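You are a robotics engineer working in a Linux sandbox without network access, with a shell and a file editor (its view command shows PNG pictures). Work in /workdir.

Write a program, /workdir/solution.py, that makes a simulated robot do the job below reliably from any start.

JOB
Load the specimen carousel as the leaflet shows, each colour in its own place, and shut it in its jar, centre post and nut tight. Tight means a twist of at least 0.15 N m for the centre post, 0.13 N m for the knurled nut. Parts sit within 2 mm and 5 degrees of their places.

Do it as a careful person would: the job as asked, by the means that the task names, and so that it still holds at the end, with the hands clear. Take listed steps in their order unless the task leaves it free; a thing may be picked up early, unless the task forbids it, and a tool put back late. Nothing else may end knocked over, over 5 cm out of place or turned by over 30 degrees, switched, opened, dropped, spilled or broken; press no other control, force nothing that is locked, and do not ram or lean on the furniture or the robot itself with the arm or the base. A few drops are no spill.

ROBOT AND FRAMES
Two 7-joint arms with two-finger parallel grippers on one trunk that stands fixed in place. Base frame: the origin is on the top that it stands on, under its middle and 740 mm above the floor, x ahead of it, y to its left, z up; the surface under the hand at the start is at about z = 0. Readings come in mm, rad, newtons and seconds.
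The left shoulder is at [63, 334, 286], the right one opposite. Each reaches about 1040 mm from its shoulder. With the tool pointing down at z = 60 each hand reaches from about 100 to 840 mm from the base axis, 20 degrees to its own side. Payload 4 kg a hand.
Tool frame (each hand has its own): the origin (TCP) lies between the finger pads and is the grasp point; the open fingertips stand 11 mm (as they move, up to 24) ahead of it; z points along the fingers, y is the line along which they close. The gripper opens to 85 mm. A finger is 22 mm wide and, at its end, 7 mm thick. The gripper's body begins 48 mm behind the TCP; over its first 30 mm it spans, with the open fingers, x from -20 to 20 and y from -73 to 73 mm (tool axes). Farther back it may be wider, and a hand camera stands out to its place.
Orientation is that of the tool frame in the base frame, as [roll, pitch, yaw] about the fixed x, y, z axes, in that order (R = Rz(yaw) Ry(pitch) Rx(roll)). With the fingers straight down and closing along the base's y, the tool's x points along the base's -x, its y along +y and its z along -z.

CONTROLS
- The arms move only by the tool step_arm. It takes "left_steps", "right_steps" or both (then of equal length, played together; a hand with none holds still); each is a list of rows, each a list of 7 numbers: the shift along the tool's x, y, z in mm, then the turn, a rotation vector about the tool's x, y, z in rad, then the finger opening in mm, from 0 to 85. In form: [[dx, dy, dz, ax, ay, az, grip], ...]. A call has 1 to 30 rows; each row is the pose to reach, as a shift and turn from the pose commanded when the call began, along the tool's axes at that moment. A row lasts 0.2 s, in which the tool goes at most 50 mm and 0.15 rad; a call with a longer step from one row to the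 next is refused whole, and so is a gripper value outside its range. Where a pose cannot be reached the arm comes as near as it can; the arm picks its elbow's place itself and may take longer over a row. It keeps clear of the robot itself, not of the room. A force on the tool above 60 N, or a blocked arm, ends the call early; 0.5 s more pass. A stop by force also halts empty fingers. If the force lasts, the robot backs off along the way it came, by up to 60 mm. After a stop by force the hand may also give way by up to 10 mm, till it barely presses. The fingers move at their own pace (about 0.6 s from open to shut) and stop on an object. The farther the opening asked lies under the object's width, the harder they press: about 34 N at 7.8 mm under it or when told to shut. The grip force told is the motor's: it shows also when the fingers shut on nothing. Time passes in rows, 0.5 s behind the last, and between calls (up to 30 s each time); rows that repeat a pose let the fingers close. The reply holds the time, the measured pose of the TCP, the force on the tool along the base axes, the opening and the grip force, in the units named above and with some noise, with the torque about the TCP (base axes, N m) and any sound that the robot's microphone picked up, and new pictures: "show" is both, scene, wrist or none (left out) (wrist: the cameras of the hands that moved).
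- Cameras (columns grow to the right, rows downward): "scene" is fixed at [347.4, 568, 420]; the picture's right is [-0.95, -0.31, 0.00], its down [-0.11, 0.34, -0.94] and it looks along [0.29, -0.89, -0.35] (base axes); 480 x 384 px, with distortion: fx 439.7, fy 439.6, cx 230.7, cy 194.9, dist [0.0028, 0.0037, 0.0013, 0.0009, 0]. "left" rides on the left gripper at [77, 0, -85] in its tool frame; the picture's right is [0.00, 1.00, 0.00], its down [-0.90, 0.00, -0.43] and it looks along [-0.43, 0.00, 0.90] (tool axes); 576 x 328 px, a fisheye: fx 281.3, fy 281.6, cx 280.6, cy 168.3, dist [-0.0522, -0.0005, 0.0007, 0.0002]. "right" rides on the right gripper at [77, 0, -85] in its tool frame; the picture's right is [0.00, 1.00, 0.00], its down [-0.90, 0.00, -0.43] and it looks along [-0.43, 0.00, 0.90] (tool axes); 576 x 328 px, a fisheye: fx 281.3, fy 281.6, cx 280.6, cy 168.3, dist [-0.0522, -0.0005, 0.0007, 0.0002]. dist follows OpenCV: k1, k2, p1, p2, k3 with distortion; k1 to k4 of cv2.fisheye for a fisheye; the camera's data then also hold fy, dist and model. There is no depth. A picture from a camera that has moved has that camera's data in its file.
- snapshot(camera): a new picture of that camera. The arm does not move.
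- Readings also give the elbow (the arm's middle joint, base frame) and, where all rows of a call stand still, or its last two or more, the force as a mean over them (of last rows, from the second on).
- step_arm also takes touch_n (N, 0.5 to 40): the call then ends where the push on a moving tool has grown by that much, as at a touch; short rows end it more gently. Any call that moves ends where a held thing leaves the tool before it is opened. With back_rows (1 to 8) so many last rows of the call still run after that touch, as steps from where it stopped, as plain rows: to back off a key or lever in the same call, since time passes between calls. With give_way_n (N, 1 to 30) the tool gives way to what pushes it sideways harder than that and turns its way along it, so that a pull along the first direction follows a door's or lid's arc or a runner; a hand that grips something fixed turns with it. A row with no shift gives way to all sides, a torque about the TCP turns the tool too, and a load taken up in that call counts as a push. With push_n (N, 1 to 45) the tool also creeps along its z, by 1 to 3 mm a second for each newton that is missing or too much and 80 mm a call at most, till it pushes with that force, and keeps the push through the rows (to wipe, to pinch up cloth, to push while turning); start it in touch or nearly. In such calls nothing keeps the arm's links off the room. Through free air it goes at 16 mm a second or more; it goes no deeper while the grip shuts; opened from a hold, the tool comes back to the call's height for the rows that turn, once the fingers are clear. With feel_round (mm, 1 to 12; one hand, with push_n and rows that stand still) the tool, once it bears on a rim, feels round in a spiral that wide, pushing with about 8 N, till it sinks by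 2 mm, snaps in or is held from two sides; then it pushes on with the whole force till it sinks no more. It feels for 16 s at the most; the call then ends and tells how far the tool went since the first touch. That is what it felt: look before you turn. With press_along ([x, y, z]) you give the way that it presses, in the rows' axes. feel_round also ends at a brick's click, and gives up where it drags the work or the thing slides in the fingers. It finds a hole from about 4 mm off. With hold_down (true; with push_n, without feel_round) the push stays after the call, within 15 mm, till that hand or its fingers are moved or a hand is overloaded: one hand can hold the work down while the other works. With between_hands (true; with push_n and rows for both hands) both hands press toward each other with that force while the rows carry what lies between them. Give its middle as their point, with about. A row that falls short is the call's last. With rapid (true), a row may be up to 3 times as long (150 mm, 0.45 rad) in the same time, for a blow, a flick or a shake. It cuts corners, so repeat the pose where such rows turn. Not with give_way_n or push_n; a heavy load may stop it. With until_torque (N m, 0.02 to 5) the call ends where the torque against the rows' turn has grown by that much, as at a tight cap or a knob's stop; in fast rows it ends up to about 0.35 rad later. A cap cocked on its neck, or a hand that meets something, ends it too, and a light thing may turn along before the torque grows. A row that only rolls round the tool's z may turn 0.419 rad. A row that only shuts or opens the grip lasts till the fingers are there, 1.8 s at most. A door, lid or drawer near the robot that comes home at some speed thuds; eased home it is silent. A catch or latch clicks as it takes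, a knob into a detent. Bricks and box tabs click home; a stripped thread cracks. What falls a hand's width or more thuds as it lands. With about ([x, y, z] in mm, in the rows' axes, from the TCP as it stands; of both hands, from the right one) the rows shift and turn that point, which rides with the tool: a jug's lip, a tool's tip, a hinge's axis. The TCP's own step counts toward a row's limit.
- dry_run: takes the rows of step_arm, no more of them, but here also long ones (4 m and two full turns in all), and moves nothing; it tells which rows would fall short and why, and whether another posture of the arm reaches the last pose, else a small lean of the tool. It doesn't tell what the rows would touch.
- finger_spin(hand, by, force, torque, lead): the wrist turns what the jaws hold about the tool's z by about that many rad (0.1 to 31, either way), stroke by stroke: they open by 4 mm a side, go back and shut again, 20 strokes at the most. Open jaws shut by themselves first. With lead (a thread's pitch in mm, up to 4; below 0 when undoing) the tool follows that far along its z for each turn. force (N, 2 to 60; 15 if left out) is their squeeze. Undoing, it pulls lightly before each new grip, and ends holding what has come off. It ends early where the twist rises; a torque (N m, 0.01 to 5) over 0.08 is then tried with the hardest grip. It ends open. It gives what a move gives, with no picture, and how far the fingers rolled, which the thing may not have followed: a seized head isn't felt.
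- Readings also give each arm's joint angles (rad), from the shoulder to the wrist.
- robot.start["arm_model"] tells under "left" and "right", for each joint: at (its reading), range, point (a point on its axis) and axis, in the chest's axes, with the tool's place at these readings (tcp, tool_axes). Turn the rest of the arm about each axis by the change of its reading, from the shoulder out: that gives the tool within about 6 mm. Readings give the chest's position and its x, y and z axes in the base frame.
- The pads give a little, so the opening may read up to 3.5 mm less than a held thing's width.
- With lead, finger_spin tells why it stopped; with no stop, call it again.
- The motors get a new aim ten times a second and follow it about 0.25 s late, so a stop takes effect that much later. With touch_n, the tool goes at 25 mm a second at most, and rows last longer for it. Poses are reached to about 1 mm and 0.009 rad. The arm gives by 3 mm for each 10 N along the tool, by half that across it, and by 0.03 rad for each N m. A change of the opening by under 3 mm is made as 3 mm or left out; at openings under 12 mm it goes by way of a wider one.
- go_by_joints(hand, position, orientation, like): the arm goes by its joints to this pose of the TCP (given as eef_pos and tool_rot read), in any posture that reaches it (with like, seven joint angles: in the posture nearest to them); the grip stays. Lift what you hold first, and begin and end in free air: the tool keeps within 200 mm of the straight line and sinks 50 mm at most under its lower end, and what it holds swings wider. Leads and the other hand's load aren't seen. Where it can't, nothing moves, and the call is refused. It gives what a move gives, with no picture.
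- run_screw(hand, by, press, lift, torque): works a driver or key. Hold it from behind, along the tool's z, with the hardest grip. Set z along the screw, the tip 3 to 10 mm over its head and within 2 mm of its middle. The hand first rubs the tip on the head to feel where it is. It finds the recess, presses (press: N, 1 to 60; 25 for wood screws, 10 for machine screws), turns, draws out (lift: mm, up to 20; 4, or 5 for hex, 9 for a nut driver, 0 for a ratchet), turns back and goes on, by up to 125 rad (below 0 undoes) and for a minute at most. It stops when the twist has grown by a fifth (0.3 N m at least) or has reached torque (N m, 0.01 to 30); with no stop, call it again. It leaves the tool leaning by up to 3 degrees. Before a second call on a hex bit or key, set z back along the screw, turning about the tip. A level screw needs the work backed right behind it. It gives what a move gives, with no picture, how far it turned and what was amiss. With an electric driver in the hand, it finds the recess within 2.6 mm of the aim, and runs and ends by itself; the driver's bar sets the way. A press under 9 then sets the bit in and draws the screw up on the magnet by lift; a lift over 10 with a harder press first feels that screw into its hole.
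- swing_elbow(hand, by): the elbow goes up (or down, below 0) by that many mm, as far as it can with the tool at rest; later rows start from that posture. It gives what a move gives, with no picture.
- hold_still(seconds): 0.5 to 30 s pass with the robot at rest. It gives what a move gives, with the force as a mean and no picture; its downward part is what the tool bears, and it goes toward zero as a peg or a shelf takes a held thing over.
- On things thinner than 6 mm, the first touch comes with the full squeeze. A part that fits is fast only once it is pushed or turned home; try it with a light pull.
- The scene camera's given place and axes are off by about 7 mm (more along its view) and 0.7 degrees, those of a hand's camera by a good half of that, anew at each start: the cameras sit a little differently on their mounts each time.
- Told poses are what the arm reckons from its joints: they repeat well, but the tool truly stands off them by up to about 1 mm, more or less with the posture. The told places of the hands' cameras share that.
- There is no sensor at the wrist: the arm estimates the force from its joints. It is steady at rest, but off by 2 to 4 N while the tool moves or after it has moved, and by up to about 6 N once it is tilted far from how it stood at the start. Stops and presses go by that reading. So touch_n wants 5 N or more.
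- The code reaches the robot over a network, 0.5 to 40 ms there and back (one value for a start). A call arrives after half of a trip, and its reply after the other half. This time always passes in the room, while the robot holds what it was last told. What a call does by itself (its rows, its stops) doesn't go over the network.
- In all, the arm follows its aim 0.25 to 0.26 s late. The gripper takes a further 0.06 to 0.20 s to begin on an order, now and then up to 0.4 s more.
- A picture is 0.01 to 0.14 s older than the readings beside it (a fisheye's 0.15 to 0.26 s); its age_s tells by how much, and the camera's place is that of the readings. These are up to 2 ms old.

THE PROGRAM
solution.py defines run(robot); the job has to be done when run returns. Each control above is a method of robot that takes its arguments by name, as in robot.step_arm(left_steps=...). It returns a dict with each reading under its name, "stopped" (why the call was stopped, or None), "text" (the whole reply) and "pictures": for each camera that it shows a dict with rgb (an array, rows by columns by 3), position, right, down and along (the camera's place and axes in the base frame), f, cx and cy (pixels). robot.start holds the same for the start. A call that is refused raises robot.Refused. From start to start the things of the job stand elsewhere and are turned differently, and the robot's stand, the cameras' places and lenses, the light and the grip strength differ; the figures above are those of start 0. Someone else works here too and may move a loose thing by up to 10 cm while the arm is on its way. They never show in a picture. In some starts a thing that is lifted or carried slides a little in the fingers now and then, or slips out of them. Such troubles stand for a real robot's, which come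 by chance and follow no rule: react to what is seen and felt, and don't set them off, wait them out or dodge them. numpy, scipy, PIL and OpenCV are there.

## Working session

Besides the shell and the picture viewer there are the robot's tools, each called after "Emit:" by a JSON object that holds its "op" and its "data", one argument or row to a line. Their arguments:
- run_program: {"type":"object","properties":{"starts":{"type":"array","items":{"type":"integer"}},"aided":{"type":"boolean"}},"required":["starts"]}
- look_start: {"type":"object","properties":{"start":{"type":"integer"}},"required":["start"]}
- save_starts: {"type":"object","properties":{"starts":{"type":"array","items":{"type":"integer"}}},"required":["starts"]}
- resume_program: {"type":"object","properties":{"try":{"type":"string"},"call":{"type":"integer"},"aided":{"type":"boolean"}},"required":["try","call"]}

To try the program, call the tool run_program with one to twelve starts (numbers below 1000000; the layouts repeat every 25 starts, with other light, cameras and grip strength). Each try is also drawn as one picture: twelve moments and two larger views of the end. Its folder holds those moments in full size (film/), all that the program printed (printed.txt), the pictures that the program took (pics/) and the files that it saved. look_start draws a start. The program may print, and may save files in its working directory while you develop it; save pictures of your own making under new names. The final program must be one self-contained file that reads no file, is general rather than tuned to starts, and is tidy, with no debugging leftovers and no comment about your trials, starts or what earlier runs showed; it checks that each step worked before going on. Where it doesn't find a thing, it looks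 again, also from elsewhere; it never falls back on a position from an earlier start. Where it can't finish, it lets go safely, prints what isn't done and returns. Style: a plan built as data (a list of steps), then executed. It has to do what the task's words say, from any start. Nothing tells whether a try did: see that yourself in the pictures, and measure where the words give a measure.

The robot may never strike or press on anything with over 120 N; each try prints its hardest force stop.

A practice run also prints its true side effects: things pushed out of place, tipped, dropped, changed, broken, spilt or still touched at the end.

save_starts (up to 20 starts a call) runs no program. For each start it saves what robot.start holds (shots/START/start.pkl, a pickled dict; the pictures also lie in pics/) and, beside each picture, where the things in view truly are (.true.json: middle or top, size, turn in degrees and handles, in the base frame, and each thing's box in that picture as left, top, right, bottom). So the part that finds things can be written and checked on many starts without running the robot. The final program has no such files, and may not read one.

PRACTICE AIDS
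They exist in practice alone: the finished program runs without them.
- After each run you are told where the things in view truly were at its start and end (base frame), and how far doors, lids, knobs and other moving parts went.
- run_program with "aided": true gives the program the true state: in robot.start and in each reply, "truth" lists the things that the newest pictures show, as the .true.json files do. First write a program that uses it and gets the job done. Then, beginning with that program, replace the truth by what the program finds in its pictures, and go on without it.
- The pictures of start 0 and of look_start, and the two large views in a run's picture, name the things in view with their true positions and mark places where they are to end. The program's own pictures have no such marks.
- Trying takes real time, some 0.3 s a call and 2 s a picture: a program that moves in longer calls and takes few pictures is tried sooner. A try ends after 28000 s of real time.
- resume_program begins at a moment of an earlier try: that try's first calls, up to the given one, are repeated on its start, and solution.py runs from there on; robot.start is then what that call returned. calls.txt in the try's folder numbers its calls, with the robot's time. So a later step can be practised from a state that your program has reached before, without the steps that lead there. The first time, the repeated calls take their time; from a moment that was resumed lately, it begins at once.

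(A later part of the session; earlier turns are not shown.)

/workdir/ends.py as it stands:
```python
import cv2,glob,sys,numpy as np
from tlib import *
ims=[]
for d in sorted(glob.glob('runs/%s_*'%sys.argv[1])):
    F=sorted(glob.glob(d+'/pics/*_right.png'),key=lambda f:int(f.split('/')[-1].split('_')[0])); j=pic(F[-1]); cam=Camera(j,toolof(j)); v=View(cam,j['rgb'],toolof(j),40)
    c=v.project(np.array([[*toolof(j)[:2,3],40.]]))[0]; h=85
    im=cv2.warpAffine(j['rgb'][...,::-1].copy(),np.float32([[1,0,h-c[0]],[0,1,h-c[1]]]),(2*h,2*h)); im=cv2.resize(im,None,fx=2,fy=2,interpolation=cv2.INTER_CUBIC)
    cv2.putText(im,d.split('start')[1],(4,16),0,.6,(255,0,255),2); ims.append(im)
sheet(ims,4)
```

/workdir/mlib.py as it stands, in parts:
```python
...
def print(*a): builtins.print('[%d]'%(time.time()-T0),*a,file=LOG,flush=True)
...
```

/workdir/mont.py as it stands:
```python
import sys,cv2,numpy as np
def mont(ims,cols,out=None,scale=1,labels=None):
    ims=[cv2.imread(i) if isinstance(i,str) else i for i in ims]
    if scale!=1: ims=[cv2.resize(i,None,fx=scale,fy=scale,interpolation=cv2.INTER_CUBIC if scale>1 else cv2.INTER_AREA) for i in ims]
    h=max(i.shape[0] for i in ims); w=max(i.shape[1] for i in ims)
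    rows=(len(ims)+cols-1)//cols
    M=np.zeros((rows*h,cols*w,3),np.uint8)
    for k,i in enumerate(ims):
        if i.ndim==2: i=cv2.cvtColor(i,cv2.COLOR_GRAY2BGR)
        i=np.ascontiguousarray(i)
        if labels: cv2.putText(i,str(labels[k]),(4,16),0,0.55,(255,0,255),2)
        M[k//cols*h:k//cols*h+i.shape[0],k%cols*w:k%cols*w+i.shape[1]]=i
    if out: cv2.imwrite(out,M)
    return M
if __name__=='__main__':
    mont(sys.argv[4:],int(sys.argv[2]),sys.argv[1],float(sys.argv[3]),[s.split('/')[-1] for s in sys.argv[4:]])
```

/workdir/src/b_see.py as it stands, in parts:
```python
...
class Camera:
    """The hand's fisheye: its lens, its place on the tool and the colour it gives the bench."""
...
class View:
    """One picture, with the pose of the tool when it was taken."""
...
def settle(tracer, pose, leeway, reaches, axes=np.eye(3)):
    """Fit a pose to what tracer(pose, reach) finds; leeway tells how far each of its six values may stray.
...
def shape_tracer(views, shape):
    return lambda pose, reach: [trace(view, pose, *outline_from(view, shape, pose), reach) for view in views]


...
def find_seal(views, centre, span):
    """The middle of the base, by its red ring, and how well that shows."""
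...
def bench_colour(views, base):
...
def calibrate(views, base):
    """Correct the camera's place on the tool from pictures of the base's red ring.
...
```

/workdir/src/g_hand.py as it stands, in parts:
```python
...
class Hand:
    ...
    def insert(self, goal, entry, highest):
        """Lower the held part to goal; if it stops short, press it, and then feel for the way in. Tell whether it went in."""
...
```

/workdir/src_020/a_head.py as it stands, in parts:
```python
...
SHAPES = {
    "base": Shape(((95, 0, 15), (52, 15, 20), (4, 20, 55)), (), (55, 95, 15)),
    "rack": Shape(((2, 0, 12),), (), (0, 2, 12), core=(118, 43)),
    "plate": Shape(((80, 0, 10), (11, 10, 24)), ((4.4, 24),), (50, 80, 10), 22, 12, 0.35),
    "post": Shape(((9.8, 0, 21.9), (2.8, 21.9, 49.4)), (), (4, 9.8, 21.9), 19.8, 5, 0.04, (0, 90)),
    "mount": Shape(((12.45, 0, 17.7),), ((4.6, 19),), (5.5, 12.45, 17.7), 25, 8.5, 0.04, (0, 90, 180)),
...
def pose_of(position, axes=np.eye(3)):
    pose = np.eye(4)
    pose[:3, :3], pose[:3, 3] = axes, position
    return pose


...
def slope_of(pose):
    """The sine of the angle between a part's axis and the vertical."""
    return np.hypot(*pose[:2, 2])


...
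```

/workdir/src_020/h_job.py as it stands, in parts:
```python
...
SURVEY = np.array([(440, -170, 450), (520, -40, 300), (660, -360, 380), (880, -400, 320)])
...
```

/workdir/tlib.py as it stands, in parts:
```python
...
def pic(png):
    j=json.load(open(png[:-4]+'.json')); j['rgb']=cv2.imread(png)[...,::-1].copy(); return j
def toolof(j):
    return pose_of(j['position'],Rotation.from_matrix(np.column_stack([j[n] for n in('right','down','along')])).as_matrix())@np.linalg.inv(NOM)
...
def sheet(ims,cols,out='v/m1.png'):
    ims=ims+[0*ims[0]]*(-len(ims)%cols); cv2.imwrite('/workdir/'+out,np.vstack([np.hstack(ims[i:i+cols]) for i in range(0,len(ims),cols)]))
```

Emit:
{"op": "run_program", "data": {
  "starts": [536,537,538,539,540,541,542,543,544,545,546,547]
}}

```text
start 536: the program ran to its end; ended at 788 s after 206 calls; force stops 0; side effects: none; picture: runs/021_start536/film.png
truly, at the start (base frame, mm): jar base middle [585.0, -356.0, 28.0], turned 130.0 degrees; carousel plate middle [353.0, -162.0, 12.0], turned -169.0 degrees; small mount middle [817.0, -421.0, 10.0], turned 136.0 degrees; grounding collar middle [915.0, -413.0, 5.0], turned 153.0 degrees; small mount middle [707.0, -272.0, 10.0], turned 155.0 degrees; grounding collar middle [870.0, -344.0, 5.0], turned 109.0 degrees; small mount middle [857.0, -479.0, 10.0], turned 126.0 degrees; grounding collar middle [831.0, -294.0, 5.0], turned 134.0 degrees; pin stub middle [529.0, -81.0, 13.0], turned 140.0 degrees; pin stub middle [559.0, -44.0, 13.0], turned 140.0 degrees; pin stub middle [455.0, -19.0, 13.0], turned 140.0 degrees; pin stub middle [485.0, 17.0, 13.0], turned 140.0 degrees; pin stub middle [633.0, -105.0, 13.0], turned 140.0 degrees; pin stub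 middle [566.0, -111.0, 13.0], turned 140.0 degrees; pin stub middle [522.0, -13.0, 13.0], turned 140.0 degrees; pin stub middle [492.0, -50.0, 13.0], turned 140.0 degrees
truly, at the end (base frame, mm): jar base middle [585.0, -356.0, 28.0], turned 130.0 degrees; carousel plate middle [585.0, -355.0, 32.0], turned 130.0 degrees; small mount middle [559.0, -378.0, 33.0], turned 138.0 degrees; grounding collar middle [579.0, -322.0, 39.0], turned 110.0 degrees; small mount middle [617.0, -367.0, 33.0], turned 147.0 degrees; grounding collar middle [559.0, -378.0, 39.0], turned 122.0 degrees; small mount middle [579.0, -322.0, 33.0], turned 17.0 degrees; grounding collar middle [618.0, -367.0, 39.0], turned 130.0 degrees; pin stub middle [534.0, -398.0, 31.0], turned 144.0 degrees; pin stub middle [519.0, -360.0, 31.0], turned 106.0 degrees; pin stub middle [529.0, -320.0, 31.0], turned 103.0 degrees; pin stub middle [560.0, -294.0, 31.0], turned 55.0 degrees; pin stub middle [601.0, -291.0, 31.0], turned 144.0 degrees; pin stub middle [635.0, -313.0, 31.0], turned 119.0 degrees; pin stub middle [651.0, -351.0, 31.0], turned 104.0 degrees; pin stub middle [641.0, -391.0, 31.0], turned 71.0 degrees
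The carousel is loaded and shut in its jar.

start 537: the program ran to its end; ended at 907 s after 233 calls; force stops 0; side effects: none; picture: runs/021_start537/film.png
truly, at the start (base frame, mm): jar base middle [576.0, -335.0, 28.0], turned 140.0 degrees; carousel plate middle [291.0, -153.0, 12.0], turned 132.0 degrees; small mount middle [807.0, -415.0, 10.0], turned 151.0 degrees; grounding collar middle [920.0, -419.0, 5.0], turned 154.0 degrees; small mount middle [756.0, -254.0, 10.0], turned 161.0 degrees; grounding collar middle [875.0, -353.0, 5.0], turned 145.0 degrees; small mount middle [868.0, -452.0, 10.0], turned 120.0 degrees; grounding collar middle [814.0, -293.0, 5.0], turned 104.0 degrees; pin stub middle [472.0, -47.0, 13.0], turned 140.0 degrees; pin stub middle [503.0, -10.0, 13.0], turned 140.0 degrees; pin stub middle [399.0, 15.0, 13.0], turned 140.0 degrees; pin stub middle [430.0, 52.0, 13.0], turned 140.0 degrees; pin stub middle [576.0, -73.0, 13.0], turned 140.0 degrees; pin stub middle [508.0, -78.0, 13.0], turned 140.0 degrees; pin stub middle [466.0, 21.0, 13.0], turned 140.0 degrees; pin stub middle [435.0, -16.0, 13.0], turned 140.0 degrees
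truly, at the end (base frame, mm): jar base middle [576.0, -335.0, 28.0], turned 140.0 degrees; carousel plate middle [577.0, -334.0, 32.0], turned 140.0 degrees; small mount middle [554.0, -360.0, 33.0], turned 141.0 degrees; grounding collar middle [566.0, -302.0, 39.0], turned 114.0 degrees; small mount middle [610.0, -340.0, 33.0], turned 154.0 degrees; grounding collar middle [611.0, -340.0, 39.0], turned 146.0 degrees; small mount middle [565.0, -302.0, 33.0], turned 82.0 degrees; grounding collar middle [555.0, -360.0, 39.0], turned 129.0 degrees; pin stub middle [534.0, -385.0, 31.0], turned 148.0 degrees; pin stub middle [513.0, -350.0, 31.0], turned 101.0 degrees; pin stub middle [515.0, -309.0, 31.0], turned 96.0 degrees; pin stub middle [541.0, -278.0, 31.0], turned 60.0 degrees; pin stub middle [582.0, -268.0, 31.0], turned 137.0 degrees; pin stub middle [619.0, -284.0, 31.0], turned 105.0 degrees; pin stub middle [641.0, -318.0, 31.0], turned 110.0 degrees; pin stub middle [637.0, -359.0, 31.0], turned 77.0 degrees
put the teal stub in its place: the teal stub slipped out of the fingers
The carousel is loaded and shut in its jar.

start 538: the program ran to its end; ended at 766 s after 191 calls; force stops 0; side effects: none; picture: runs/021_start538/film.png
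truly, at the start (base frame, mm): jar base middle [570.0, -380.0, 28.0], turned 146.0 degrees; carousel plate middle [350.0, -147.0, 12.0], turned 155.0 degrees; small mount middle [852.0, -366.0, 10.0], turned 97.0 degrees; grounding collar middle [945.0, -434.0, 5.0], turned 95.0 degrees; small mount middle [718.0, -274.0, 10.0], turned 157.0 degrees; grounding collar middle [761.0, -301.0, 5.0], turned 140.0 degrees; small mount middle [866.0, -501.0, 10.0], turned 139.0 degrees; grounding collar middle [742.0, -213.0, 5.0], turned 161.0 degrees; pin stub middle [494.0, -82.0, 13.0], turned 132.0 degrees; pin stub middle [530.0, -50.0, 13.0], turned 132.0 degrees; pin stub middle [430.0, -11.0, 13.0], turned 132.0 degrees; pin stub middle [465.0, 21.0, 13.0], turned 132.0 degrees; pin stub middle [595.0, -121.0, 13.0], turned 132.0 degrees; pin stub middle [527.0, -118.0, 13.0], turned 132.0 degrees; pin stub middle [498.0, -15.0, 13.0], turned 132.0 degrees; pin stub middle [462.0, -47.0, 13.0], turned 132.0 degrees
truly, at the end (base frame, mm): jar base middle [570.0, -380.0, 28.0], turned 146.0 degrees; carousel plate middle [570.0, -380.0, 32.0], turned 145.0 degrees; small mount middle [551.0, -408.0, 33.0], turned 131.0 degrees; grounding collar middle [551.0, -408.0, 39.0], turned 144.0 degrees; small mount middle [604.0, -383.0, 33.0], turned 146.0 degrees; grounding collar middle [604.0, -383.0, 39.0], turned 132.0 degrees; small mount middle [555.0, -350.0, 33.0], turned 110.0 degrees; grounding collar middle [555.0, -350.0, 39.0], turned 109.0 degrees; pin stub middle [532.0, -435.0, 31.0], turned 150.0 degrees; pin stub middle [508.0, -403.0, 31.0], turned 93.0 degrees; pin stub middle [507.0, -362.0, 31.0], turned 88.0 degrees; pin stub middle [530.0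, -328.0, 31.0], turned 61.0 degrees; pin stub middle [569.0, -315.0, 31.0], turned 153.0 degrees; pin stub middle [607.0, -326.0, 31.0], turned 108.0 degrees; pin stub middle [632.0, -358.0, 31.0], turned 114.0 degrees; pin stub middle [632.0, -399.0, 31.0], turned 80.0 degrees
The carousel is loaded and shut in its jar.

start 539: the program ran to its end; ended at 965 s after 245 calls; force stops 0; side effects: none; picture: runs/021_start539/film.png
truly, at the start (base frame, mm): jar base middle [576.0, -322.0, 28.0], turned 135.0 degrees; carousel plate middle [324.0, -134.0, 12.0], turned 167.0 degrees; small mount middle [736.0, -392.0, 10.0], turned 126.0 degrees; grounding collar middle [930.0, -473.0, 5.0], turned 146.0 degrees; small mount middle [655.0, -431.0, 10.0], turned 109.0 degrees; grounding collar middle [877.0, -351.0, 5.0], turned 154.0 degrees; small mount middle [902.0, -430.0, 10.0], turned 128.0 degrees; grounding collar middle [788.0, -271.0, 5.0], turned 118.0 degrees; pin stub middle [466.0, -40.0, 13.0], turned 133.0 degrees; pin stub middle [501.0, -8.0, 13.0], turned 133.0 degrees; pin stub middle [400.0, 30.0, 13.0], turned 133.0 degrees; pin stub middle [435.0, 63.0, 13.0], turned 133.0 degrees; pin stub middle [566.0, -78.0, 13.0], turned 133.0 degrees; pin stub middle [498.0, -75.0, 13.0], turned 133.0 degrees; pin stub middle [468.0, 28.0, 13.0], turned 133.0 degrees; pin stub middle [433.0, -5.0, 13.0], turned 133.0 degrees
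truly, at the end (base frame, mm): jar base middle [576.0, -322.0, 28.0], turned 135.0 degrees; carousel plate middle [575.0, -322.0, 32.0], turned 135.0 degrees; small mount middle [552.0, -347.0, 33.0], turned 150.0 degrees; grounding collar middle [552.0, -347.0, 39.0], turned 163.0 degrees; small mount middle [608.0, -331.0, 33.0], turned 119.0 degrees; grounding collar middle [608.0, -331.0, 39.0], turned 157.0 degrees; small mount middle [567.0, -290.0, 33.0], turned 102.0 degrees; grounding collar middle [567.0, -289.0, 39.0], turned 67.0 degrees; pin stub middle [529.0, -369.0, 31.0], turned 133.0 degrees; pin stub middle [511.0, -333.0, 31.0], turned 97.0 degrees; pin stub middle [517.0, -293.0, 31.0], turned 48.0 degrees; pin stub middle [546.0, -263.0, 31.0], turned 44.0 degrees; pin stub middle [586.0, -257.0, 31.0], turned 134.0 degrees; pin stub middle [623.0, -276.0, 31.0], turned 118.0 degrees; pin stub middle [641.0, -312.0, 31.0], turned 93.0 degrees; pin stub middle [635.0, -352.0, 31.0], turned 59.0 degrees
put the orange stub in its place: the orange stub slipped out of the fingers
The carousel is loaded and shut in its jar.

start 540: the program ran to its end; ended at 769 s after 188 calls; force stops 0; side effects: none; picture: runs/021_start540/film.png
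truly, at the start (base frame, mm): jar base middle [538.0, -351.0, 28.0], turned 128.0 degrees; carousel plate middle [330.0, -151.0, 12.0], turned 131.0 degrees; small mount middle [843.0, -398.0, 10.0], turned 129.0 degrees; grounding collar middle [921.0, -479.0, 5.0], turned 115.0 degrees; small mount middle [693.0, -402.0, 10.0], turned 152.0 degrees; grounding collar middle [865.0, -347.0, 5.0], turned 155.0 degrees; small mount middle [918.0, -398.0, 10.0], turned 128.0 degrees; grounding collar middle [757.0, -277.0, 5.0], turned 140.0 degrees; pin stub middle [439.0, -39.0, 13.0], turned 115.0 degrees; pin stub middle [482.0, -18.0, 13.0], turned 115.0 degrees; pin stub middle [398.0, 48.0, 13.0], turned 115.0 degrees; pin stub middle [441.0, 68.0, 13.0], turned 115.0 degrees; pin stub middle [523.0, -105.0, 13.0], turned 115.0 degrees; pin stub middle [459.0, -82.0, 13.0], turned 115.0 degrees; pin stub middle [462.0, 25.0, 13.0], turned 115.0 degrees; pin stub middle [418.0, 4.0, 13.0], turned 115.0 degrees
truly, at the end (base frame, mm): jar base middle [538.0, -352.0, 28.0], turned 128.0 degrees; carousel plate middle [538.0, -352.0, 32.0], turned 128.0 degrees; small mount middle [511.0, -373.0, 33.0], turned 149.0 degrees; grounding collar middle [570.0, -364.0, 39.0], turned 152.0 degrees; small mount middle [570.0, -365.0, 33.0], turned 155.0 degrees; grounding collar middle [511.0, -374.0, 39.0], turned 172.0 degrees; small mount middle [533.0, -318.0, 33.0], turned 74.0 degrees; grounding collar middle [533.0, -318.0, 39.0], turned 77.0 degrees; pin stub middle [486.0, -393.0, 31.0], turned 110.0 degrees; pin stub middle [472.0, -355.0, 31.0], turned 76.0 degrees; pin stub middle [483.0, -315.0, 31.0], turned 69.0 degrees; pin stub middle [515.0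, -290.0, 31.0], turned 24.0 degrees; pin stub middle [556.0, -289.0, 31.0], turned 114.0 degrees; pin stub middle [590.0, -311.0, 31.0], turned 95.0 degrees; pin stub middle [603.0, -349.0, 31.0], turned 72.0 degrees; pin stub middle [592.0, -388.0, 31.0], turned 36.0 degrees
The carousel is loaded and shut in its jar.

start 541: the program ran to its end; ended at 800 s after 214 calls; force stops 0; side effects: none; picture: runs/021_start541/film.png
truly, at the start (base frame, mm): jar base middle [586.0, -350.0, 28.0], turned 140.0 degrees; carousel plate middle [319.0, -130.0, 12.0], turned 160.0 degrees; small mount middle [825.0, -423.0, 10.0], turned 146.0 degrees; grounding collar middle [941.0, -411.0, 5.0], turned 125.0 degrees; small mount middle [778.0, -275.0, 10.0], turned 132.0 degrees; grounding collar middle [861.0, -364.0, 5.0], turned 151.0 degrees; small mount middle [872.0, -458.0, 10.0], turned 160.0 degrees; grounding collar middle [817.0, -320.0, 5.0], turned 135.0 degrees; pin stub middle [533.0, -80.0, 13.0], turned 142.0 degrees; pin stub middle [562.0, -42.0, 13.0], turned 142.0 degrees; pin stub middle [456.0, -21.0, 13.0], turned 142.0 degrees; pin stub middle [486.0, 17.0, 13.0], turned 142.0 degrees; pin stub middle [638.0, -100.0, 13.0], turned 142.0 degrees; pin stub middle [571.0, -109.0, 13.0], turned 142.0 degrees; pin stub middle [524.0, -12.0, 13.0], turned 142.0 degrees; pin stub middle [494.0, -51.0, 13.0], turned 142.0 degrees
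truly, at the end (base frame, mm): jar base middle [586.0, -350.0, 28.0], turned 140.0 degrees; carousel plate middle [587.0, -350.0, 32.0], turned 140.0 degrees; small mount middle [565.0, -376.0, 33.0], turned 179.0 degrees; grounding collar middle [566.0, -376.0, 39.0], turned 135.0 degrees; small mount middle [621.0, -356.0, 33.0], turned 123.0 degrees; grounding collar middle [621.0, -356.0, 39.0], turned 151.0 degrees; small mount middle [576.0, -318.0, 33.0], turned 120.0 degrees; grounding collar middle [575.0, -318.0, 39.0], turned 96.0 degrees; pin stub middle [545.0, -400.0, 31.0], turned 156.0 degrees; pin stub middle [523.0, -365.0, 31.0], turned 108.0 degrees; pin stub middle [526.0, -325.0, 31.0], turned 105.0 degrees; pin stub middle [552.0, -293.0, 31.0], turned 67.0 degrees; pin stub middle [592.0, -284.0, 31.0], turned 156.0 degrees; pin stub middle [630.0, -299.0, 31.0], turned 112.0 degrees; pin stub middle [651.0, -334.0, 31.0], turned 115.0 degrees; pin stub middle [648.0, -374.0, 31.0], turned 85.0 degrees
The carousel is loaded and shut in its jar.

start 542: the program ran to its end; ended at 772 s after 196 calls; force stops 0; side effects: none; picture: runs/021_start542/film.png
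truly, at the start (base frame, mm): jar base middle [582.0, -378.0, 28.0], turned 144.0 degrees; carousel plate middle [368.0, -176.0, 12.0], turned 157.0 degrees; small mount middle [822.0, -286.0, 10.0], turned 148.0 degrees; grounding collar middle [942.0, -460.0, 5.0], turned 128.0 degrees; small mount middle [703.0, -292.0, 10.0], turned 139.0 degrees; grounding collar middle [863.0, -355.0, 5.0], turned 127.0 degrees; small mount middle [911.0, -424.0, 10.0], turned 137.0 degrees; grounding collar middle [754.0, -239.0, 5.0], turned 123.0 degrees; pin stub middle [498.0, -68.0, 13.0], turned 140.0 degrees; pin stub middle [529.0, -31.0, 13.0], turned 140.0 degrees; pin stub middle [424.0, -6.0, 13.0], turned 140.0 degrees; pin stub middle [456.0, 31.0, 13.0], turned 140.0 degrees; pin stub middle [602.0, -94.0, 13.0], turned 140.0 degrees; pin stub middle [534.0, -99.0, 13.0], turned 140.0 degrees; pin stub middle [492.0, 0.0, 13.0], turned 140.0 degrees; pin stub middle [461.0, -37.0, 13.0], turned 140.0 degrees
truly, at the end (base frame, mm): jar base middle [582.0, -378.0, 28.0], turned 144.0 degrees; carousel plate middle [582.0, -378.0, 32.0], turned 143.0 degrees; small mount middle [562.0, -405.0, 33.0], turned 179.0 degrees; grounding collar middle [562.0, -406.0, 39.0], turned 98.0 degrees; small mount middle [616.0, -382.0, 33.0], turned 131.0 degrees; grounding collar middle [616.0, -382.0, 39.0], turned 129.0 degrees; small mount middle [569.0, -346.0, 33.0], turned 108.0 degrees; grounding collar middle [569.0, -346.0, 39.0], turned 73.0 degrees; pin stub middle [543.0, -431.0, 31.0], turned 157.0 degrees; pin stub middle [519.0, -398.0, 31.0], turned 99.0 degrees; pin stub middle [520.0, -356.0, 31.0], turned 95.0 degrees; pin stub middle [544.0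, -324.0, 31.0], turned 71.0 degrees; pin stub middle [583.0, -312.0, 31.0], turned 159.0 degrees; pin stub middle [622.0, -325.0, 31.0], turned 115.0 degrees; pin stub middle [645.0, -358.0, 31.0], turned 108.0 degrees; pin stub middle [645.0, -399.0, 31.0], turned 77.0 degrees
The carousel is loaded and shut in its jar.

start 543: the program ran to its end; ended at 902 s after 234 calls; force stops 0; side effects: none; picture: runs/021_start543/film.png
truly, at the start (base frame, mm): jar base middle [528.0, -326.0, 28.0], turned 131.0 degrees; carousel plate middle [349.0, -160.0, 12.0], turned 170.0 degrees; small mount middle [839.0, -417.0, 10.0], turned 138.0 degrees; grounding collar middle [904.0, -425.0, 5.0], turned 120.0 degrees; small mount middle [742.0, -338.0, 10.0], turned 136.0 degrees; grounding collar middle [860.0, -365.0, 5.0], turned 112.0 degrees; small mount middle [862.0, -551.0, 10.0], turned 150.0 degrees; grounding collar middle [794.0, -302.0, 5.0], turned 108.0 degrees; pin stub middle [509.0, -39.0, 13.0], turned 132.0 degrees; pin stub middle [544.0, -6.0, 13.0], turned 132.0 degrees; pin stub middle [444.0, 32.0, 13.0], turned 132.0 degrees; pin stub middle [479.0, 65.0, 13.0], turned 132.0 degrees; pin stub middle [609.0, -77.0, 13.0], turned 132.0 degrees; pin stub middle [541.0, -74.0, 13.0], turned 132.0 degrees; pin stub middle [512.0, 29.0, 13.0], turned 132.0 degrees; pin stub middle [476.0, -3.0, 13.0], turned 132.0 degrees
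truly, at the end (base frame, mm): jar base middle [528.0, -325.0, 28.0], turned 131.0 degrees; carousel plate middle [528.0, -325.0, 32.0], turned 131.0 degrees; small mount middle [502.0, -347.0, 33.0], turned 172.0 degrees; grounding collar middle [560.0, -336.0, 39.0], turned 37.0 degrees; small mount middle [560.0, -336.0, 33.0], turned 172.0 degrees; grounding collar middle [521.0, -291.0, 39.0], turned 90.0 degrees; small mount middle [521.0, -291.0, 33.0], turned -149.0 degrees; grounding collar middle [502.0, -347.0, 39.0], turned 124.0 degrees; pin stub middle [478.0, -369.0, 31.0], turned 135.0 degrees; pin stub middle [462.0, -331.0, 31.0], turned 102.0 degrees; pin stub middle [471.0, -291.0, 31.0], turned 94.0 degrees; pin stub middle [501.0, -264.0, 31.0], turned 47.0 degrees; pin stub middle [543.0, -261.0, 31.0], turned 136.0 degrees; pin stub middle [578.0, -282.0, 31.0], turned 110.0 degrees; pin stub middle [594.0, -319.0, 31.0], turned 96.0 degrees; pin stub middle [584.0, -358.0, 31.0], turned 61.0 degrees
The carousel is loaded and shut in its jar.

start 544: the program ran to its end; ended at 901 s after 240 calls; force stops 0; side effects: none; picture: runs/021_start544/film.png
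truly, at the start (base frame, mm): jar base middle [572.0, -380.0, 28.0], turned 127.0 degrees; carousel plate middle [379.0, -192.0, 12.0], turned 164.0 degrees; small mount middle [809.0, -400.0, 10.0], turned 119.0 degrees; grounding collar middle [903.0, -530.0, 5.0], turned 146.0 degrees; small mount middle [708.0, -288.0, 10.0], turned 135.0 degrees; grounding collar middle [871.0, -337.0, 5.0], turned 138.0 degrees; small mount middle [868.0, -483.0, 10.0], turned 127.0 degrees; grounding collar middle [785.0, -302.0, 5.0], turned 145.0 degrees; pin stub middle [484.0, -60.0, 13.0], turned 127.0 degrees; pin stub middle [522.0, -31.0, 13.0], turned 127.0 degrees; pin stub middle [426.0, 17.0, 13.0], turned 127.0 degrees; pin stub middle [464.0, 46.0, 13.0], turned 127.0 degrees; pin stub middle [580.0, -107.0, 13.0], turned 127.0 degrees; pin stub middle [513.0, -98.0, 13.0], turned 127.0 degrees; pin stub middle [493.0, 7.0, 13.0], turned 127.0 degrees; pin stub middle [455.0, -22.0, 13.0], turned 127.0 degrees
truly, at the end (base frame, mm): jar base middle [572.0, -380.0, 28.0], turned 127.0 degrees; carousel plate middle [572.0, -380.0, 32.0], turned 128.0 degrees; small mount middle [546.0, -401.0, 33.0], turned 96.0 degrees; grounding collar middle [569.0, -346.0, 39.0], turned 48.0 degrees; small mount middle [604.0, -393.0, 33.0], turned 124.0 degrees; grounding collar middle [546.0, -401.0, 39.0], turned 122.0 degrees; small mount middle [568.0, -347.0, 33.0], turned 67.0 degrees; grounding collar middle [605.0, -393.0, 39.0], turned 136.0 degrees; pin stub middle [521.0, -421.0, 31.0], turned 124.0 degrees; pin stub middle [507.0, -382.0, 31.0], turned 88.0 degrees; pin stub middle [518.0, -343.0, 31.0], turned 81.0 degrees; pin stub middle [550.0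, -318.0, 31.0], turned 35.0 degrees; pin stub middle [591.0, -317.0, 31.0], turned 115.0 degrees; pin stub middle [625.0, -340.0, 31.0], turned 99.0 degrees; pin stub middle [638.0, -378.0, 31.0], turned 84.0 degrees; pin stub middle [627.0, -417.0, 31.0], turned 50.0 degrees
screw the centre post tight: the centre post slipped out of the fingers
put the green mount's collar in its place: the green mount's collar slipped out of the fingers
The carousel is loaded and shut in its jar.

start 545: the program ran to its end; ended at 782 s after 199 calls; force stops 0; side effects: none; picture: runs/021_start545/film.png
truly, at the start (base frame, mm): jar base middle [570.0, -375.0, 28.0], turned 148.0 degrees; carousel plate middle [319.0, -117.0, 12.0], turned 160.0 degrees; small mount middle [802.0, -316.0, 10.0], turned 142.0 degrees; grounding collar middle [947.0, -419.0, 5.0], turned 157.0 degrees; small mount middle [751.0, -351.0, 10.0], turned 118.0 degrees; grounding collar middle [878.0, -378.0, 5.0], turned 149.0 degrees; small mount middle [892.0, -446.0, 10.0], turned 130.0 degrees; grounding collar middle [796.0, -250.0, 5.0], turned 128.0 degrees; pin stub middle [541.0, -71.0, 13.0], turned 134.0 degrees; pin stub middle [575.0, -38.0, 13.0], turned 134.0 degrees; pin stub middle [474.0, -2.0, 13.0], turned 134.0 degrees; pin stub middle [508.0, 31.0, 13.0], turned 134.0 degrees; pin stub middle [642.0, -107.0, 13.0], turned 134.0 degrees; pin stub middle [574.0, -105.0, 13.0], turned 134.0 degrees; pin stub middle [542.0, -3.0, 13.0], turned 134.0 degrees; pin stub middle [507.0, -36.0, 13.0], turned 134.0 degrees
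truly, at the end (base frame, mm): jar base middle [570.0, -375.0, 28.0], turned 148.0 degrees; carousel plate middle [570.0, -375.0, 32.0], turned 148.0 degrees; small mount middle [553.0, -404.0, 33.0], turned 172.0 degrees; grounding collar middle [553.0, -404.0, 39.0], turned -155.0 degrees; small mount middle [604.0, -376.0, 33.0], turned 115.0 degrees; grounding collar middle [604.0, -376.0, 39.0], turned 147.0 degrees; small mount middle [554.0, -345.0, 33.0], turned 106.0 degrees; grounding collar middle [554.0, -345.0, 39.0], turned 90.0 degrees; pin stub middle [535.0, -431.0, 31.0], turned 154.0 degrees; pin stub middle [509.0, -400.0, 31.0], turned 96.0 degrees; pin stub middle [506.0, -359.0, 31.0], turned 92.0 degrees; pin stub middle [527.0, -325.0, 31.0], turned 66.0 degrees; pin stub middle [565.0, -310.0, 31.0], turned 156.0 degrees; pin stub middle [605.0, -319.0, 31.0], turned 111.0 degrees; pin stub middle [632.0, -350.0, 31.0], turned 118.0 degrees; pin stub middle [635.0, -391.0, 31.0], turned 85.0 degrees
The carousel is loaded and shut in its jar.

start 546: the program ran to its end; ended at 781 s after 199 calls; force stops 0; side effects: none; picture: runs/021_start546/film.png
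truly, at the start (base frame, mm): jar base middle [556.0, -365.0, 28.0], turned 134.0 degrees; carousel plate middle [318.0, -123.0, 12.0], turned 160.0 degrees; small mount middle [850.0, -317.0, 10.0], turned 146.0 degrees; grounding collar middle [911.0, -482.0, 5.0], turned 169.0 degrees; small mount middle [706.0, -400.0, 10.0], turned 125.0 degrees; grounding collar middle [865.0, -375.0, 5.0], turned 162.0 degrees; small mount middle [923.0, -391.0, 10.0], turned 131.0 degrees; grounding collar middle [794.0, -278.0, 5.0], turned 160.0 degrees; pin stub middle [525.0, -63.0, 13.0], turned 131.0 degrees; pin stub middle [561.0, -32.0, 13.0], turned 131.0 degrees; pin stub middle [462.0, 9.0, 13.0], turned 131.0 degrees; pin stub middle [498.0, 41.0, 13.0], turned 131.0 degrees; pin stub middle [625.0, -104.0, 13.0], turned 131.0 degrees; pin stub middle [557.0, -99.0, 13.0], turned 131.0 degrees; pin stub middle [530.0, 5.0, 13.0], turned 131.0 degrees; pin stub middle [494.0, -27.0, 13.0], turned 131.0 degrees
truly, at the end (base frame, mm): jar base middle [556.0, -365.0, 28.0], turned 134.0 degrees; carousel plate middle [556.0, -364.0, 32.0], turned 134.0 degrees; small mount middle [531.0, -388.0, 33.0], turned 169.0 degrees; grounding collar middle [531.0, -388.0, 39.0], turned -156.0 degrees; small mount middle [589.0, -374.0, 33.0], turned 127.0 degrees; grounding collar middle [588.0, -374.0, 39.0], turned 161.0 degrees; small mount middle [547.0, -331.0, 33.0], turned 84.0 degrees; grounding collar middle [547.0, -331.0, 39.0], turned 111.0 degrees; pin stub middle [508.0, -410.0, 31.0], turned 141.0 degrees; pin stub middle [490.0, -374.0, 31.0], turned 96.0 degrees; pin stub middle [497.0, -333.0, 31.0], turned 91.0 degrees; pin stub middle [527.0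, -305.0, 31.0], turned 54.0 degrees; pin stub middle [567.0, -300.0, 31.0], turned 143.0 degrees; pin stub middle [604.0, -319.0, 31.0], turned 97.0 degrees; pin stub middle [621.0, -355.0, 31.0], turned 94.0 degrees; pin stub middle [614.0, -396.0, 31.0], turned 60.0 degrees
The carousel is loaded and shut in its jar.

start 547: the program ran to its end; ended at 746 s after 187 calls; force stops 0; side effects: none; picture: runs/021_start547/film.png
truly, at the start (base frame, mm): jar base middle [558.0, -361.0, 28.0], turned 135.0 degrees; carousel plate middle [311.0, -133.0, 12.0], turned 150.0 degrees; small mount middle [693.0, -442.0, 10.0], turned 107.0 degrees; grounding collar middle [921.0, -400.0, 5.0], turned 154.0 degrees; small mount middle [741.0, -401.0, 10.0], turned 152.0 degrees; grounding collar middle [788.0, -269.0, 5.0], turned 157.0 degrees; small mount middle [782.0, -344.0, 10.0], turned 104.0 degrees; grounding collar middle [674.0, -295.0, 5.0], turned 130.0 degrees; pin stub middle [512.0, -64.0, 13.0], turned 125.0 degrees; pin stub middle [552.0, -36.0, 13.0], turned 125.0 degrees; pin stub middle [457.0, 15.0, 13.0], turned 125.0 degrees; pin stub middle [496.0, 43.0, 13.0], turned 125.0 degrees; pin stub middle [607.0, -114.0, 13.0], turned 125.0 degrees; pin stub middle [540.0, -103.0, 13.0], turned 125.0 degrees; pin stub middle [524.0, 3.0, 13.0], turned 125.0 degrees; pin stub middle [485.0, -24.0, 13.0], turned 125.0 degrees
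truly, at the end (base frame, mm): jar base middle [558.0, -361.0, 28.0], turned 135.0 degrees; carousel plate middle [559.0, -361.0, 32.0], turned 135.0 degrees; small mount middle [534.0, -385.0, 33.0], turned 141.0 degrees; grounding collar middle [534.0, -385.0, 39.0], turned 175.0 degrees; small mount middle [592.0, -370.0, 33.0], turned 154.0 degrees; grounding collar middle [549.0, -328.0, 39.0], turned 102.0 degrees; small mount middle [549.0, -328.0, 33.0], turned 55.0 degrees; grounding collar middle [591.0, -370.0, 39.0], turned 122.0 degrees; pin stub middle [512.0, -407.0, 31.0], turned 135.0 degrees; pin stub middle [494.0, -371.0, 31.0], turned 90.0 degrees; pin stub middle [500.0, -331.0, 31.0], turned 84.0 degrees; pin stub middle [529.0, -301.0, 31.0], turned 47.0 degrees; pin stub middle [569.0, -296.0, 31.0], turned 137.0 degrees; pin stub middle [605.0, -314.0, 31.0], turned 92.0 degrees; pin stub middle [624.0, -351.0, 31.0], turned 87.0 degrees; pin stub middle [618.0, -391.0, 31.0], turned 63.0 degrees
The carousel is loaded and shut in its jar.
```

```bash
cd /workdir && cmp solution.py final_v2.py && cmp solution.py runs/021_start536/solution.py && echo same && python3 ends.py 021
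```

```text
same
```

View /workdir/v/m1.png

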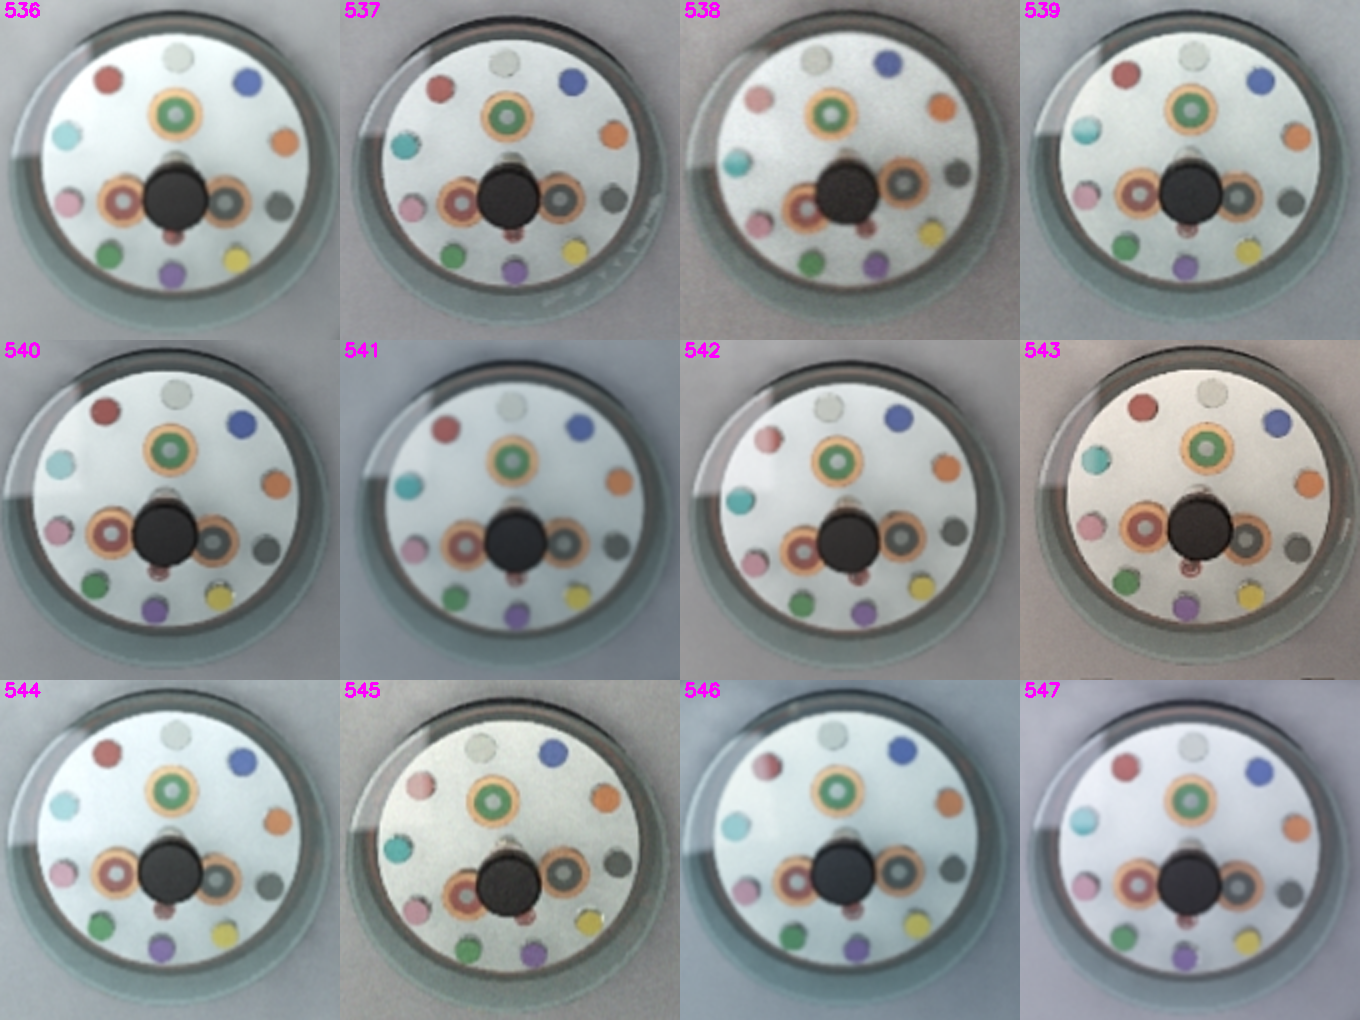

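```bash
cd /workdir && cat > fin.py <<'EOF'
from tlib import *
# tool height at each picture taken just after a release over the base's axis (45 mm above the release)
for d in sorted(glob.glob('runs/021_*')):
    F=sorted(glob.glob(d+'/pics/*_right.png'),key=lambda f:int(f.split('/')[-1].split('_')[0]))[1:]
    J=[pic(f) for f in F]; T=[toolof(j) for j in J]
    cam=Camera(J[0],T[0]); V=lambda i,w:View(cam,J[i]['rgb'],T[i],w)
    views=[V(i,85) for i in range(4)]; c,_=find_seal(views,SURVEY.mean(0),350); cam.grey=bench_colour(views,c)
    c,sh=calibrate([V(i,85) for i in range(7)],c)
    v=V(-2,40); nut=SHAPES['nut']; p=pose_of([*T[-2][:2,3],82])
    p,s=settle(shape_tracer([v],nut),p,(3,3,4,0,0,0),(4,2,1.25))
    w=[V(-2,40),V(-1,40)]; q,s2=settle(shape_tracer(w,SHAPES['lid']),pose_of([*c[:2],16]),(3,3,4,.02,.02,0),(3,2,1.25))
    spins=sum('finger_spin' in l for l in open(d+'/calls.txt'))
    print(d[-3:],'nut off axis %.1f z %.1f (%.2f) | lid off axis %.1f z %.1f tilt %.1f (%.2f) | release z %.1f | spins %d'%(np.linalg.norm(p[:2,3]-c[:2]),p[2,3],s,np.linalg.norm(q[:2,3]-c[:2]),q[2,3],np.degrees(slope_of(q)),s2,T[-2][2,3]-45,spins))
EOF
timeout 500 python3 fin.py; python3 - <<'EOF'
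import os; os.chdir('/workdir')
import sys; sys.path.insert(0,'.')
from tlib import *
F=sorted(glob.glob('runs/021_start543/pics/*_right.png'),key=lambda f:int(f.split('/')[-1].split('_')[0]))[8:]
print(' '.join('%s:(%d,%d,%d)'%(f.split('/')[-1][:3],*toolof(pic(f))[:3,3]) for f in F[:52]))
EOF
```

```text
536 nut off axis 0.7 z 82.0 (0.75) | lid off axis 1.5 z 14.6 tilt 1.8 (0.50) | release z 109.7 | spins 5
537 nut off axis 0.8 z 82.8 (0.79) | lid off axis 1.7 z 14.6 tilt 1.8 (0.52) | release z 112.1 | spins 5
538 nut off axis 0.8 z 81.1 (0.82) | lid off axis 1.4 z 13.6 tilt 1.4 (0.53) | release z 110.5 | spins 5
539 nut off axis 0.4 z 81.9 (0.78) | lid off axis 1.8 z 14.6 tilt 1.9 (0.49) | release z 112.5 | spins 5
540 nut off axis 0.1 z 82.0 (0.81) | lid off axis 0.7 z 14.8 tilt 1.8 (0.53) | release z 109.9 | spins 5
541 nut off axis 2.0 z 81.3 (0.77) | lid off axis 0.8 z 16.8 tilt 0.9 (0.41) | release z 109.9 | spins 5
542 nut off axis 0.9 z 82.1 (0.79) | lid off axis 2.2 z 14.0 tilt 2.1 (0.59) | release z 111.3 | spins 5
543 nut off axis 0.3 z 83.8 (0.83) | lid off axis 1.8 z 14.9 tilt 2.3 (0.52) | release z 112.3 | spins 5
544 nut off axis 0.8 z 83.0 (0.80) | lid off axis 2.3 z 14.8 tilt 2.4 (0.54) | release z 112.7 | spins 5
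545 nut off axis 1.0 z 82.9 (0.80) | lid off axis 2.2 z 14.0 tilt 2.0 (0.57) | release z 110.5 | spins 5
546 nut off axis 0.9 z 81.0 (0.79) | lid off axis 0.9 z 13.7 tilt 1.3 (0.50) | release z 110.4 | spins 5
547 nut off axis 0.8 z 81.3 (0.76) | lid off axis 1.5 z 14.6 tilt 1.2 (0.48) | release z 111.6 | spins 5
016:(348,-159,80) 018:(349,-159,80) 022:(507,-329,106) 026:(527,-324,100) 027:(726,-292,73) 031:(527,-325,99) 039:(527,-324,117) 040:(841,-536,67) 043:(674,-351,49) 047:(674,-350,91) 048:(678,-353,77) 049:(647,-419,146) 050:(647,-294,146) 051:(659,-420,90) 053:(659,-330,89) 054:(684,-337,66) 060:(666,-249,44) 063:(666,-250,67) 064:(648,-331,145) 066:(648,-205,145) 067:(645,-314,77) 068:(645,-221,78) 072:(690,-286,69) 075:(669,-252,44) 078:(668,-253,66) 079:(677,-264,76) 083:(521,-291,78) 086:(520,-290,100) 087:(741,-338,77) 088:(711,-403,146) 090:(711,-278,146) 091:(730,-425,145) 092:(730,-300,145) 093:(549,-425,145) 095:(550,-300,145) 096:(642,-390,87) 097:(643,-299,88) 098:(672,-341,76) 102:(559,-335,79) 105:(558,-335,100) 106:(825,-414,69) 109:(766,-355,49) 113:(767,-355,66) 114:(769,-354,77) 117:(501,-346,79) 120:(502,-346,99) 121:(844,-363,69) 127:(766,-356,47) 130:(765,-357,70) 131:(768,-355,69) 134:(521,-290,83) 138:(521,-290,103)
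```

View /workdir/runs/021_start543/film.png

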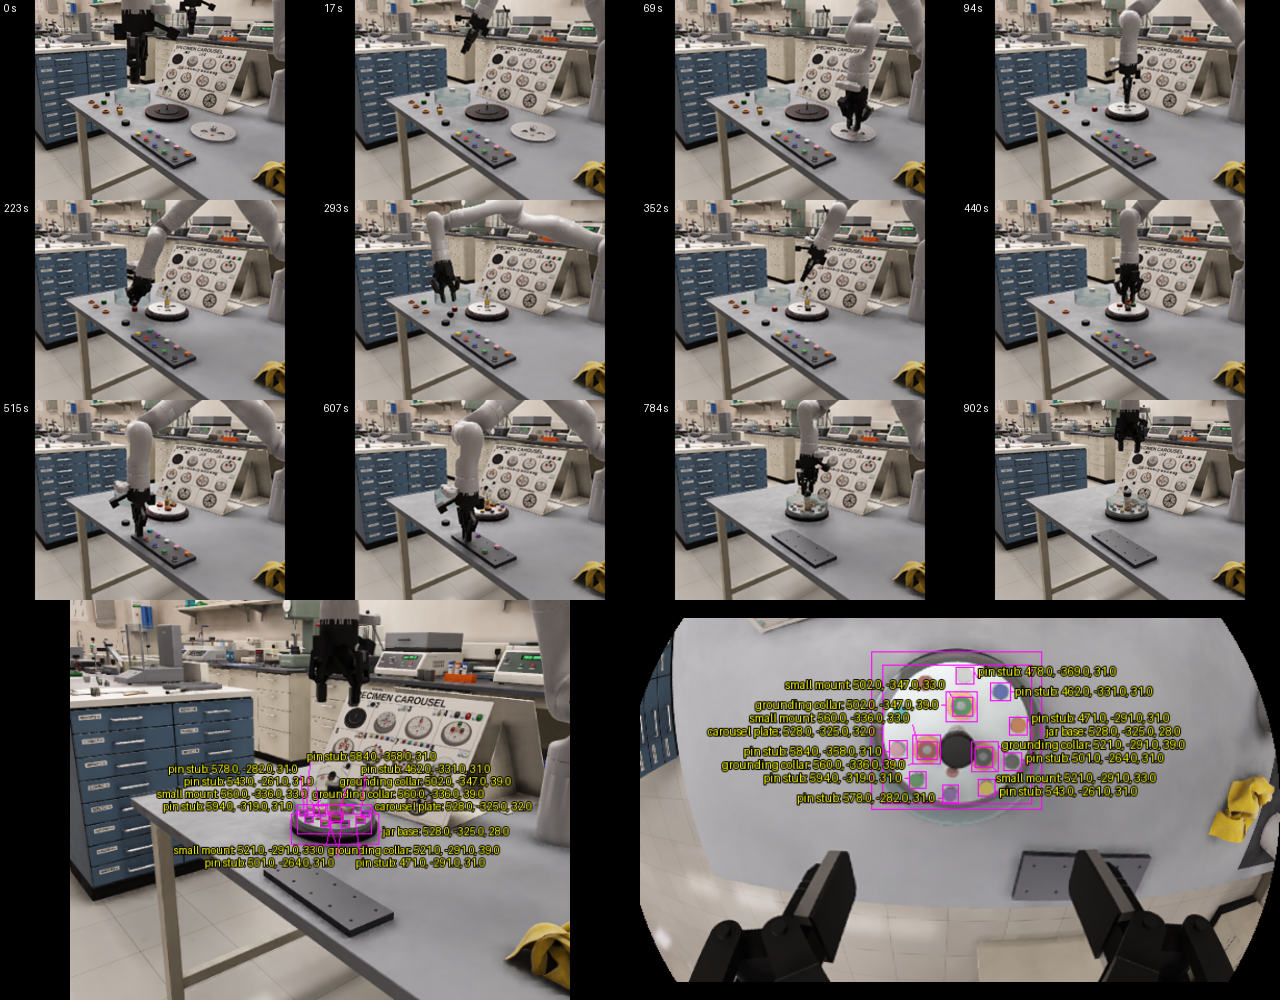

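```bash
cd /workdir && cat > p543.py <<'EOF'
from tlib import *
ims=[]
for n in (40,43,47,48,54,60,63,72,75,78,79,87):
    j=pic('runs/021_start543/pics/%03d_right.png'%n)
    im=j['rgb'][20:300,108:468,::-1].copy(); cv2.putText(im,str(n),(4,16),0,.6,(255,0,255),2); ims.append(im)
sheet(ims,4)
EOF
python3 p543.py
```

```text
(no output)
```

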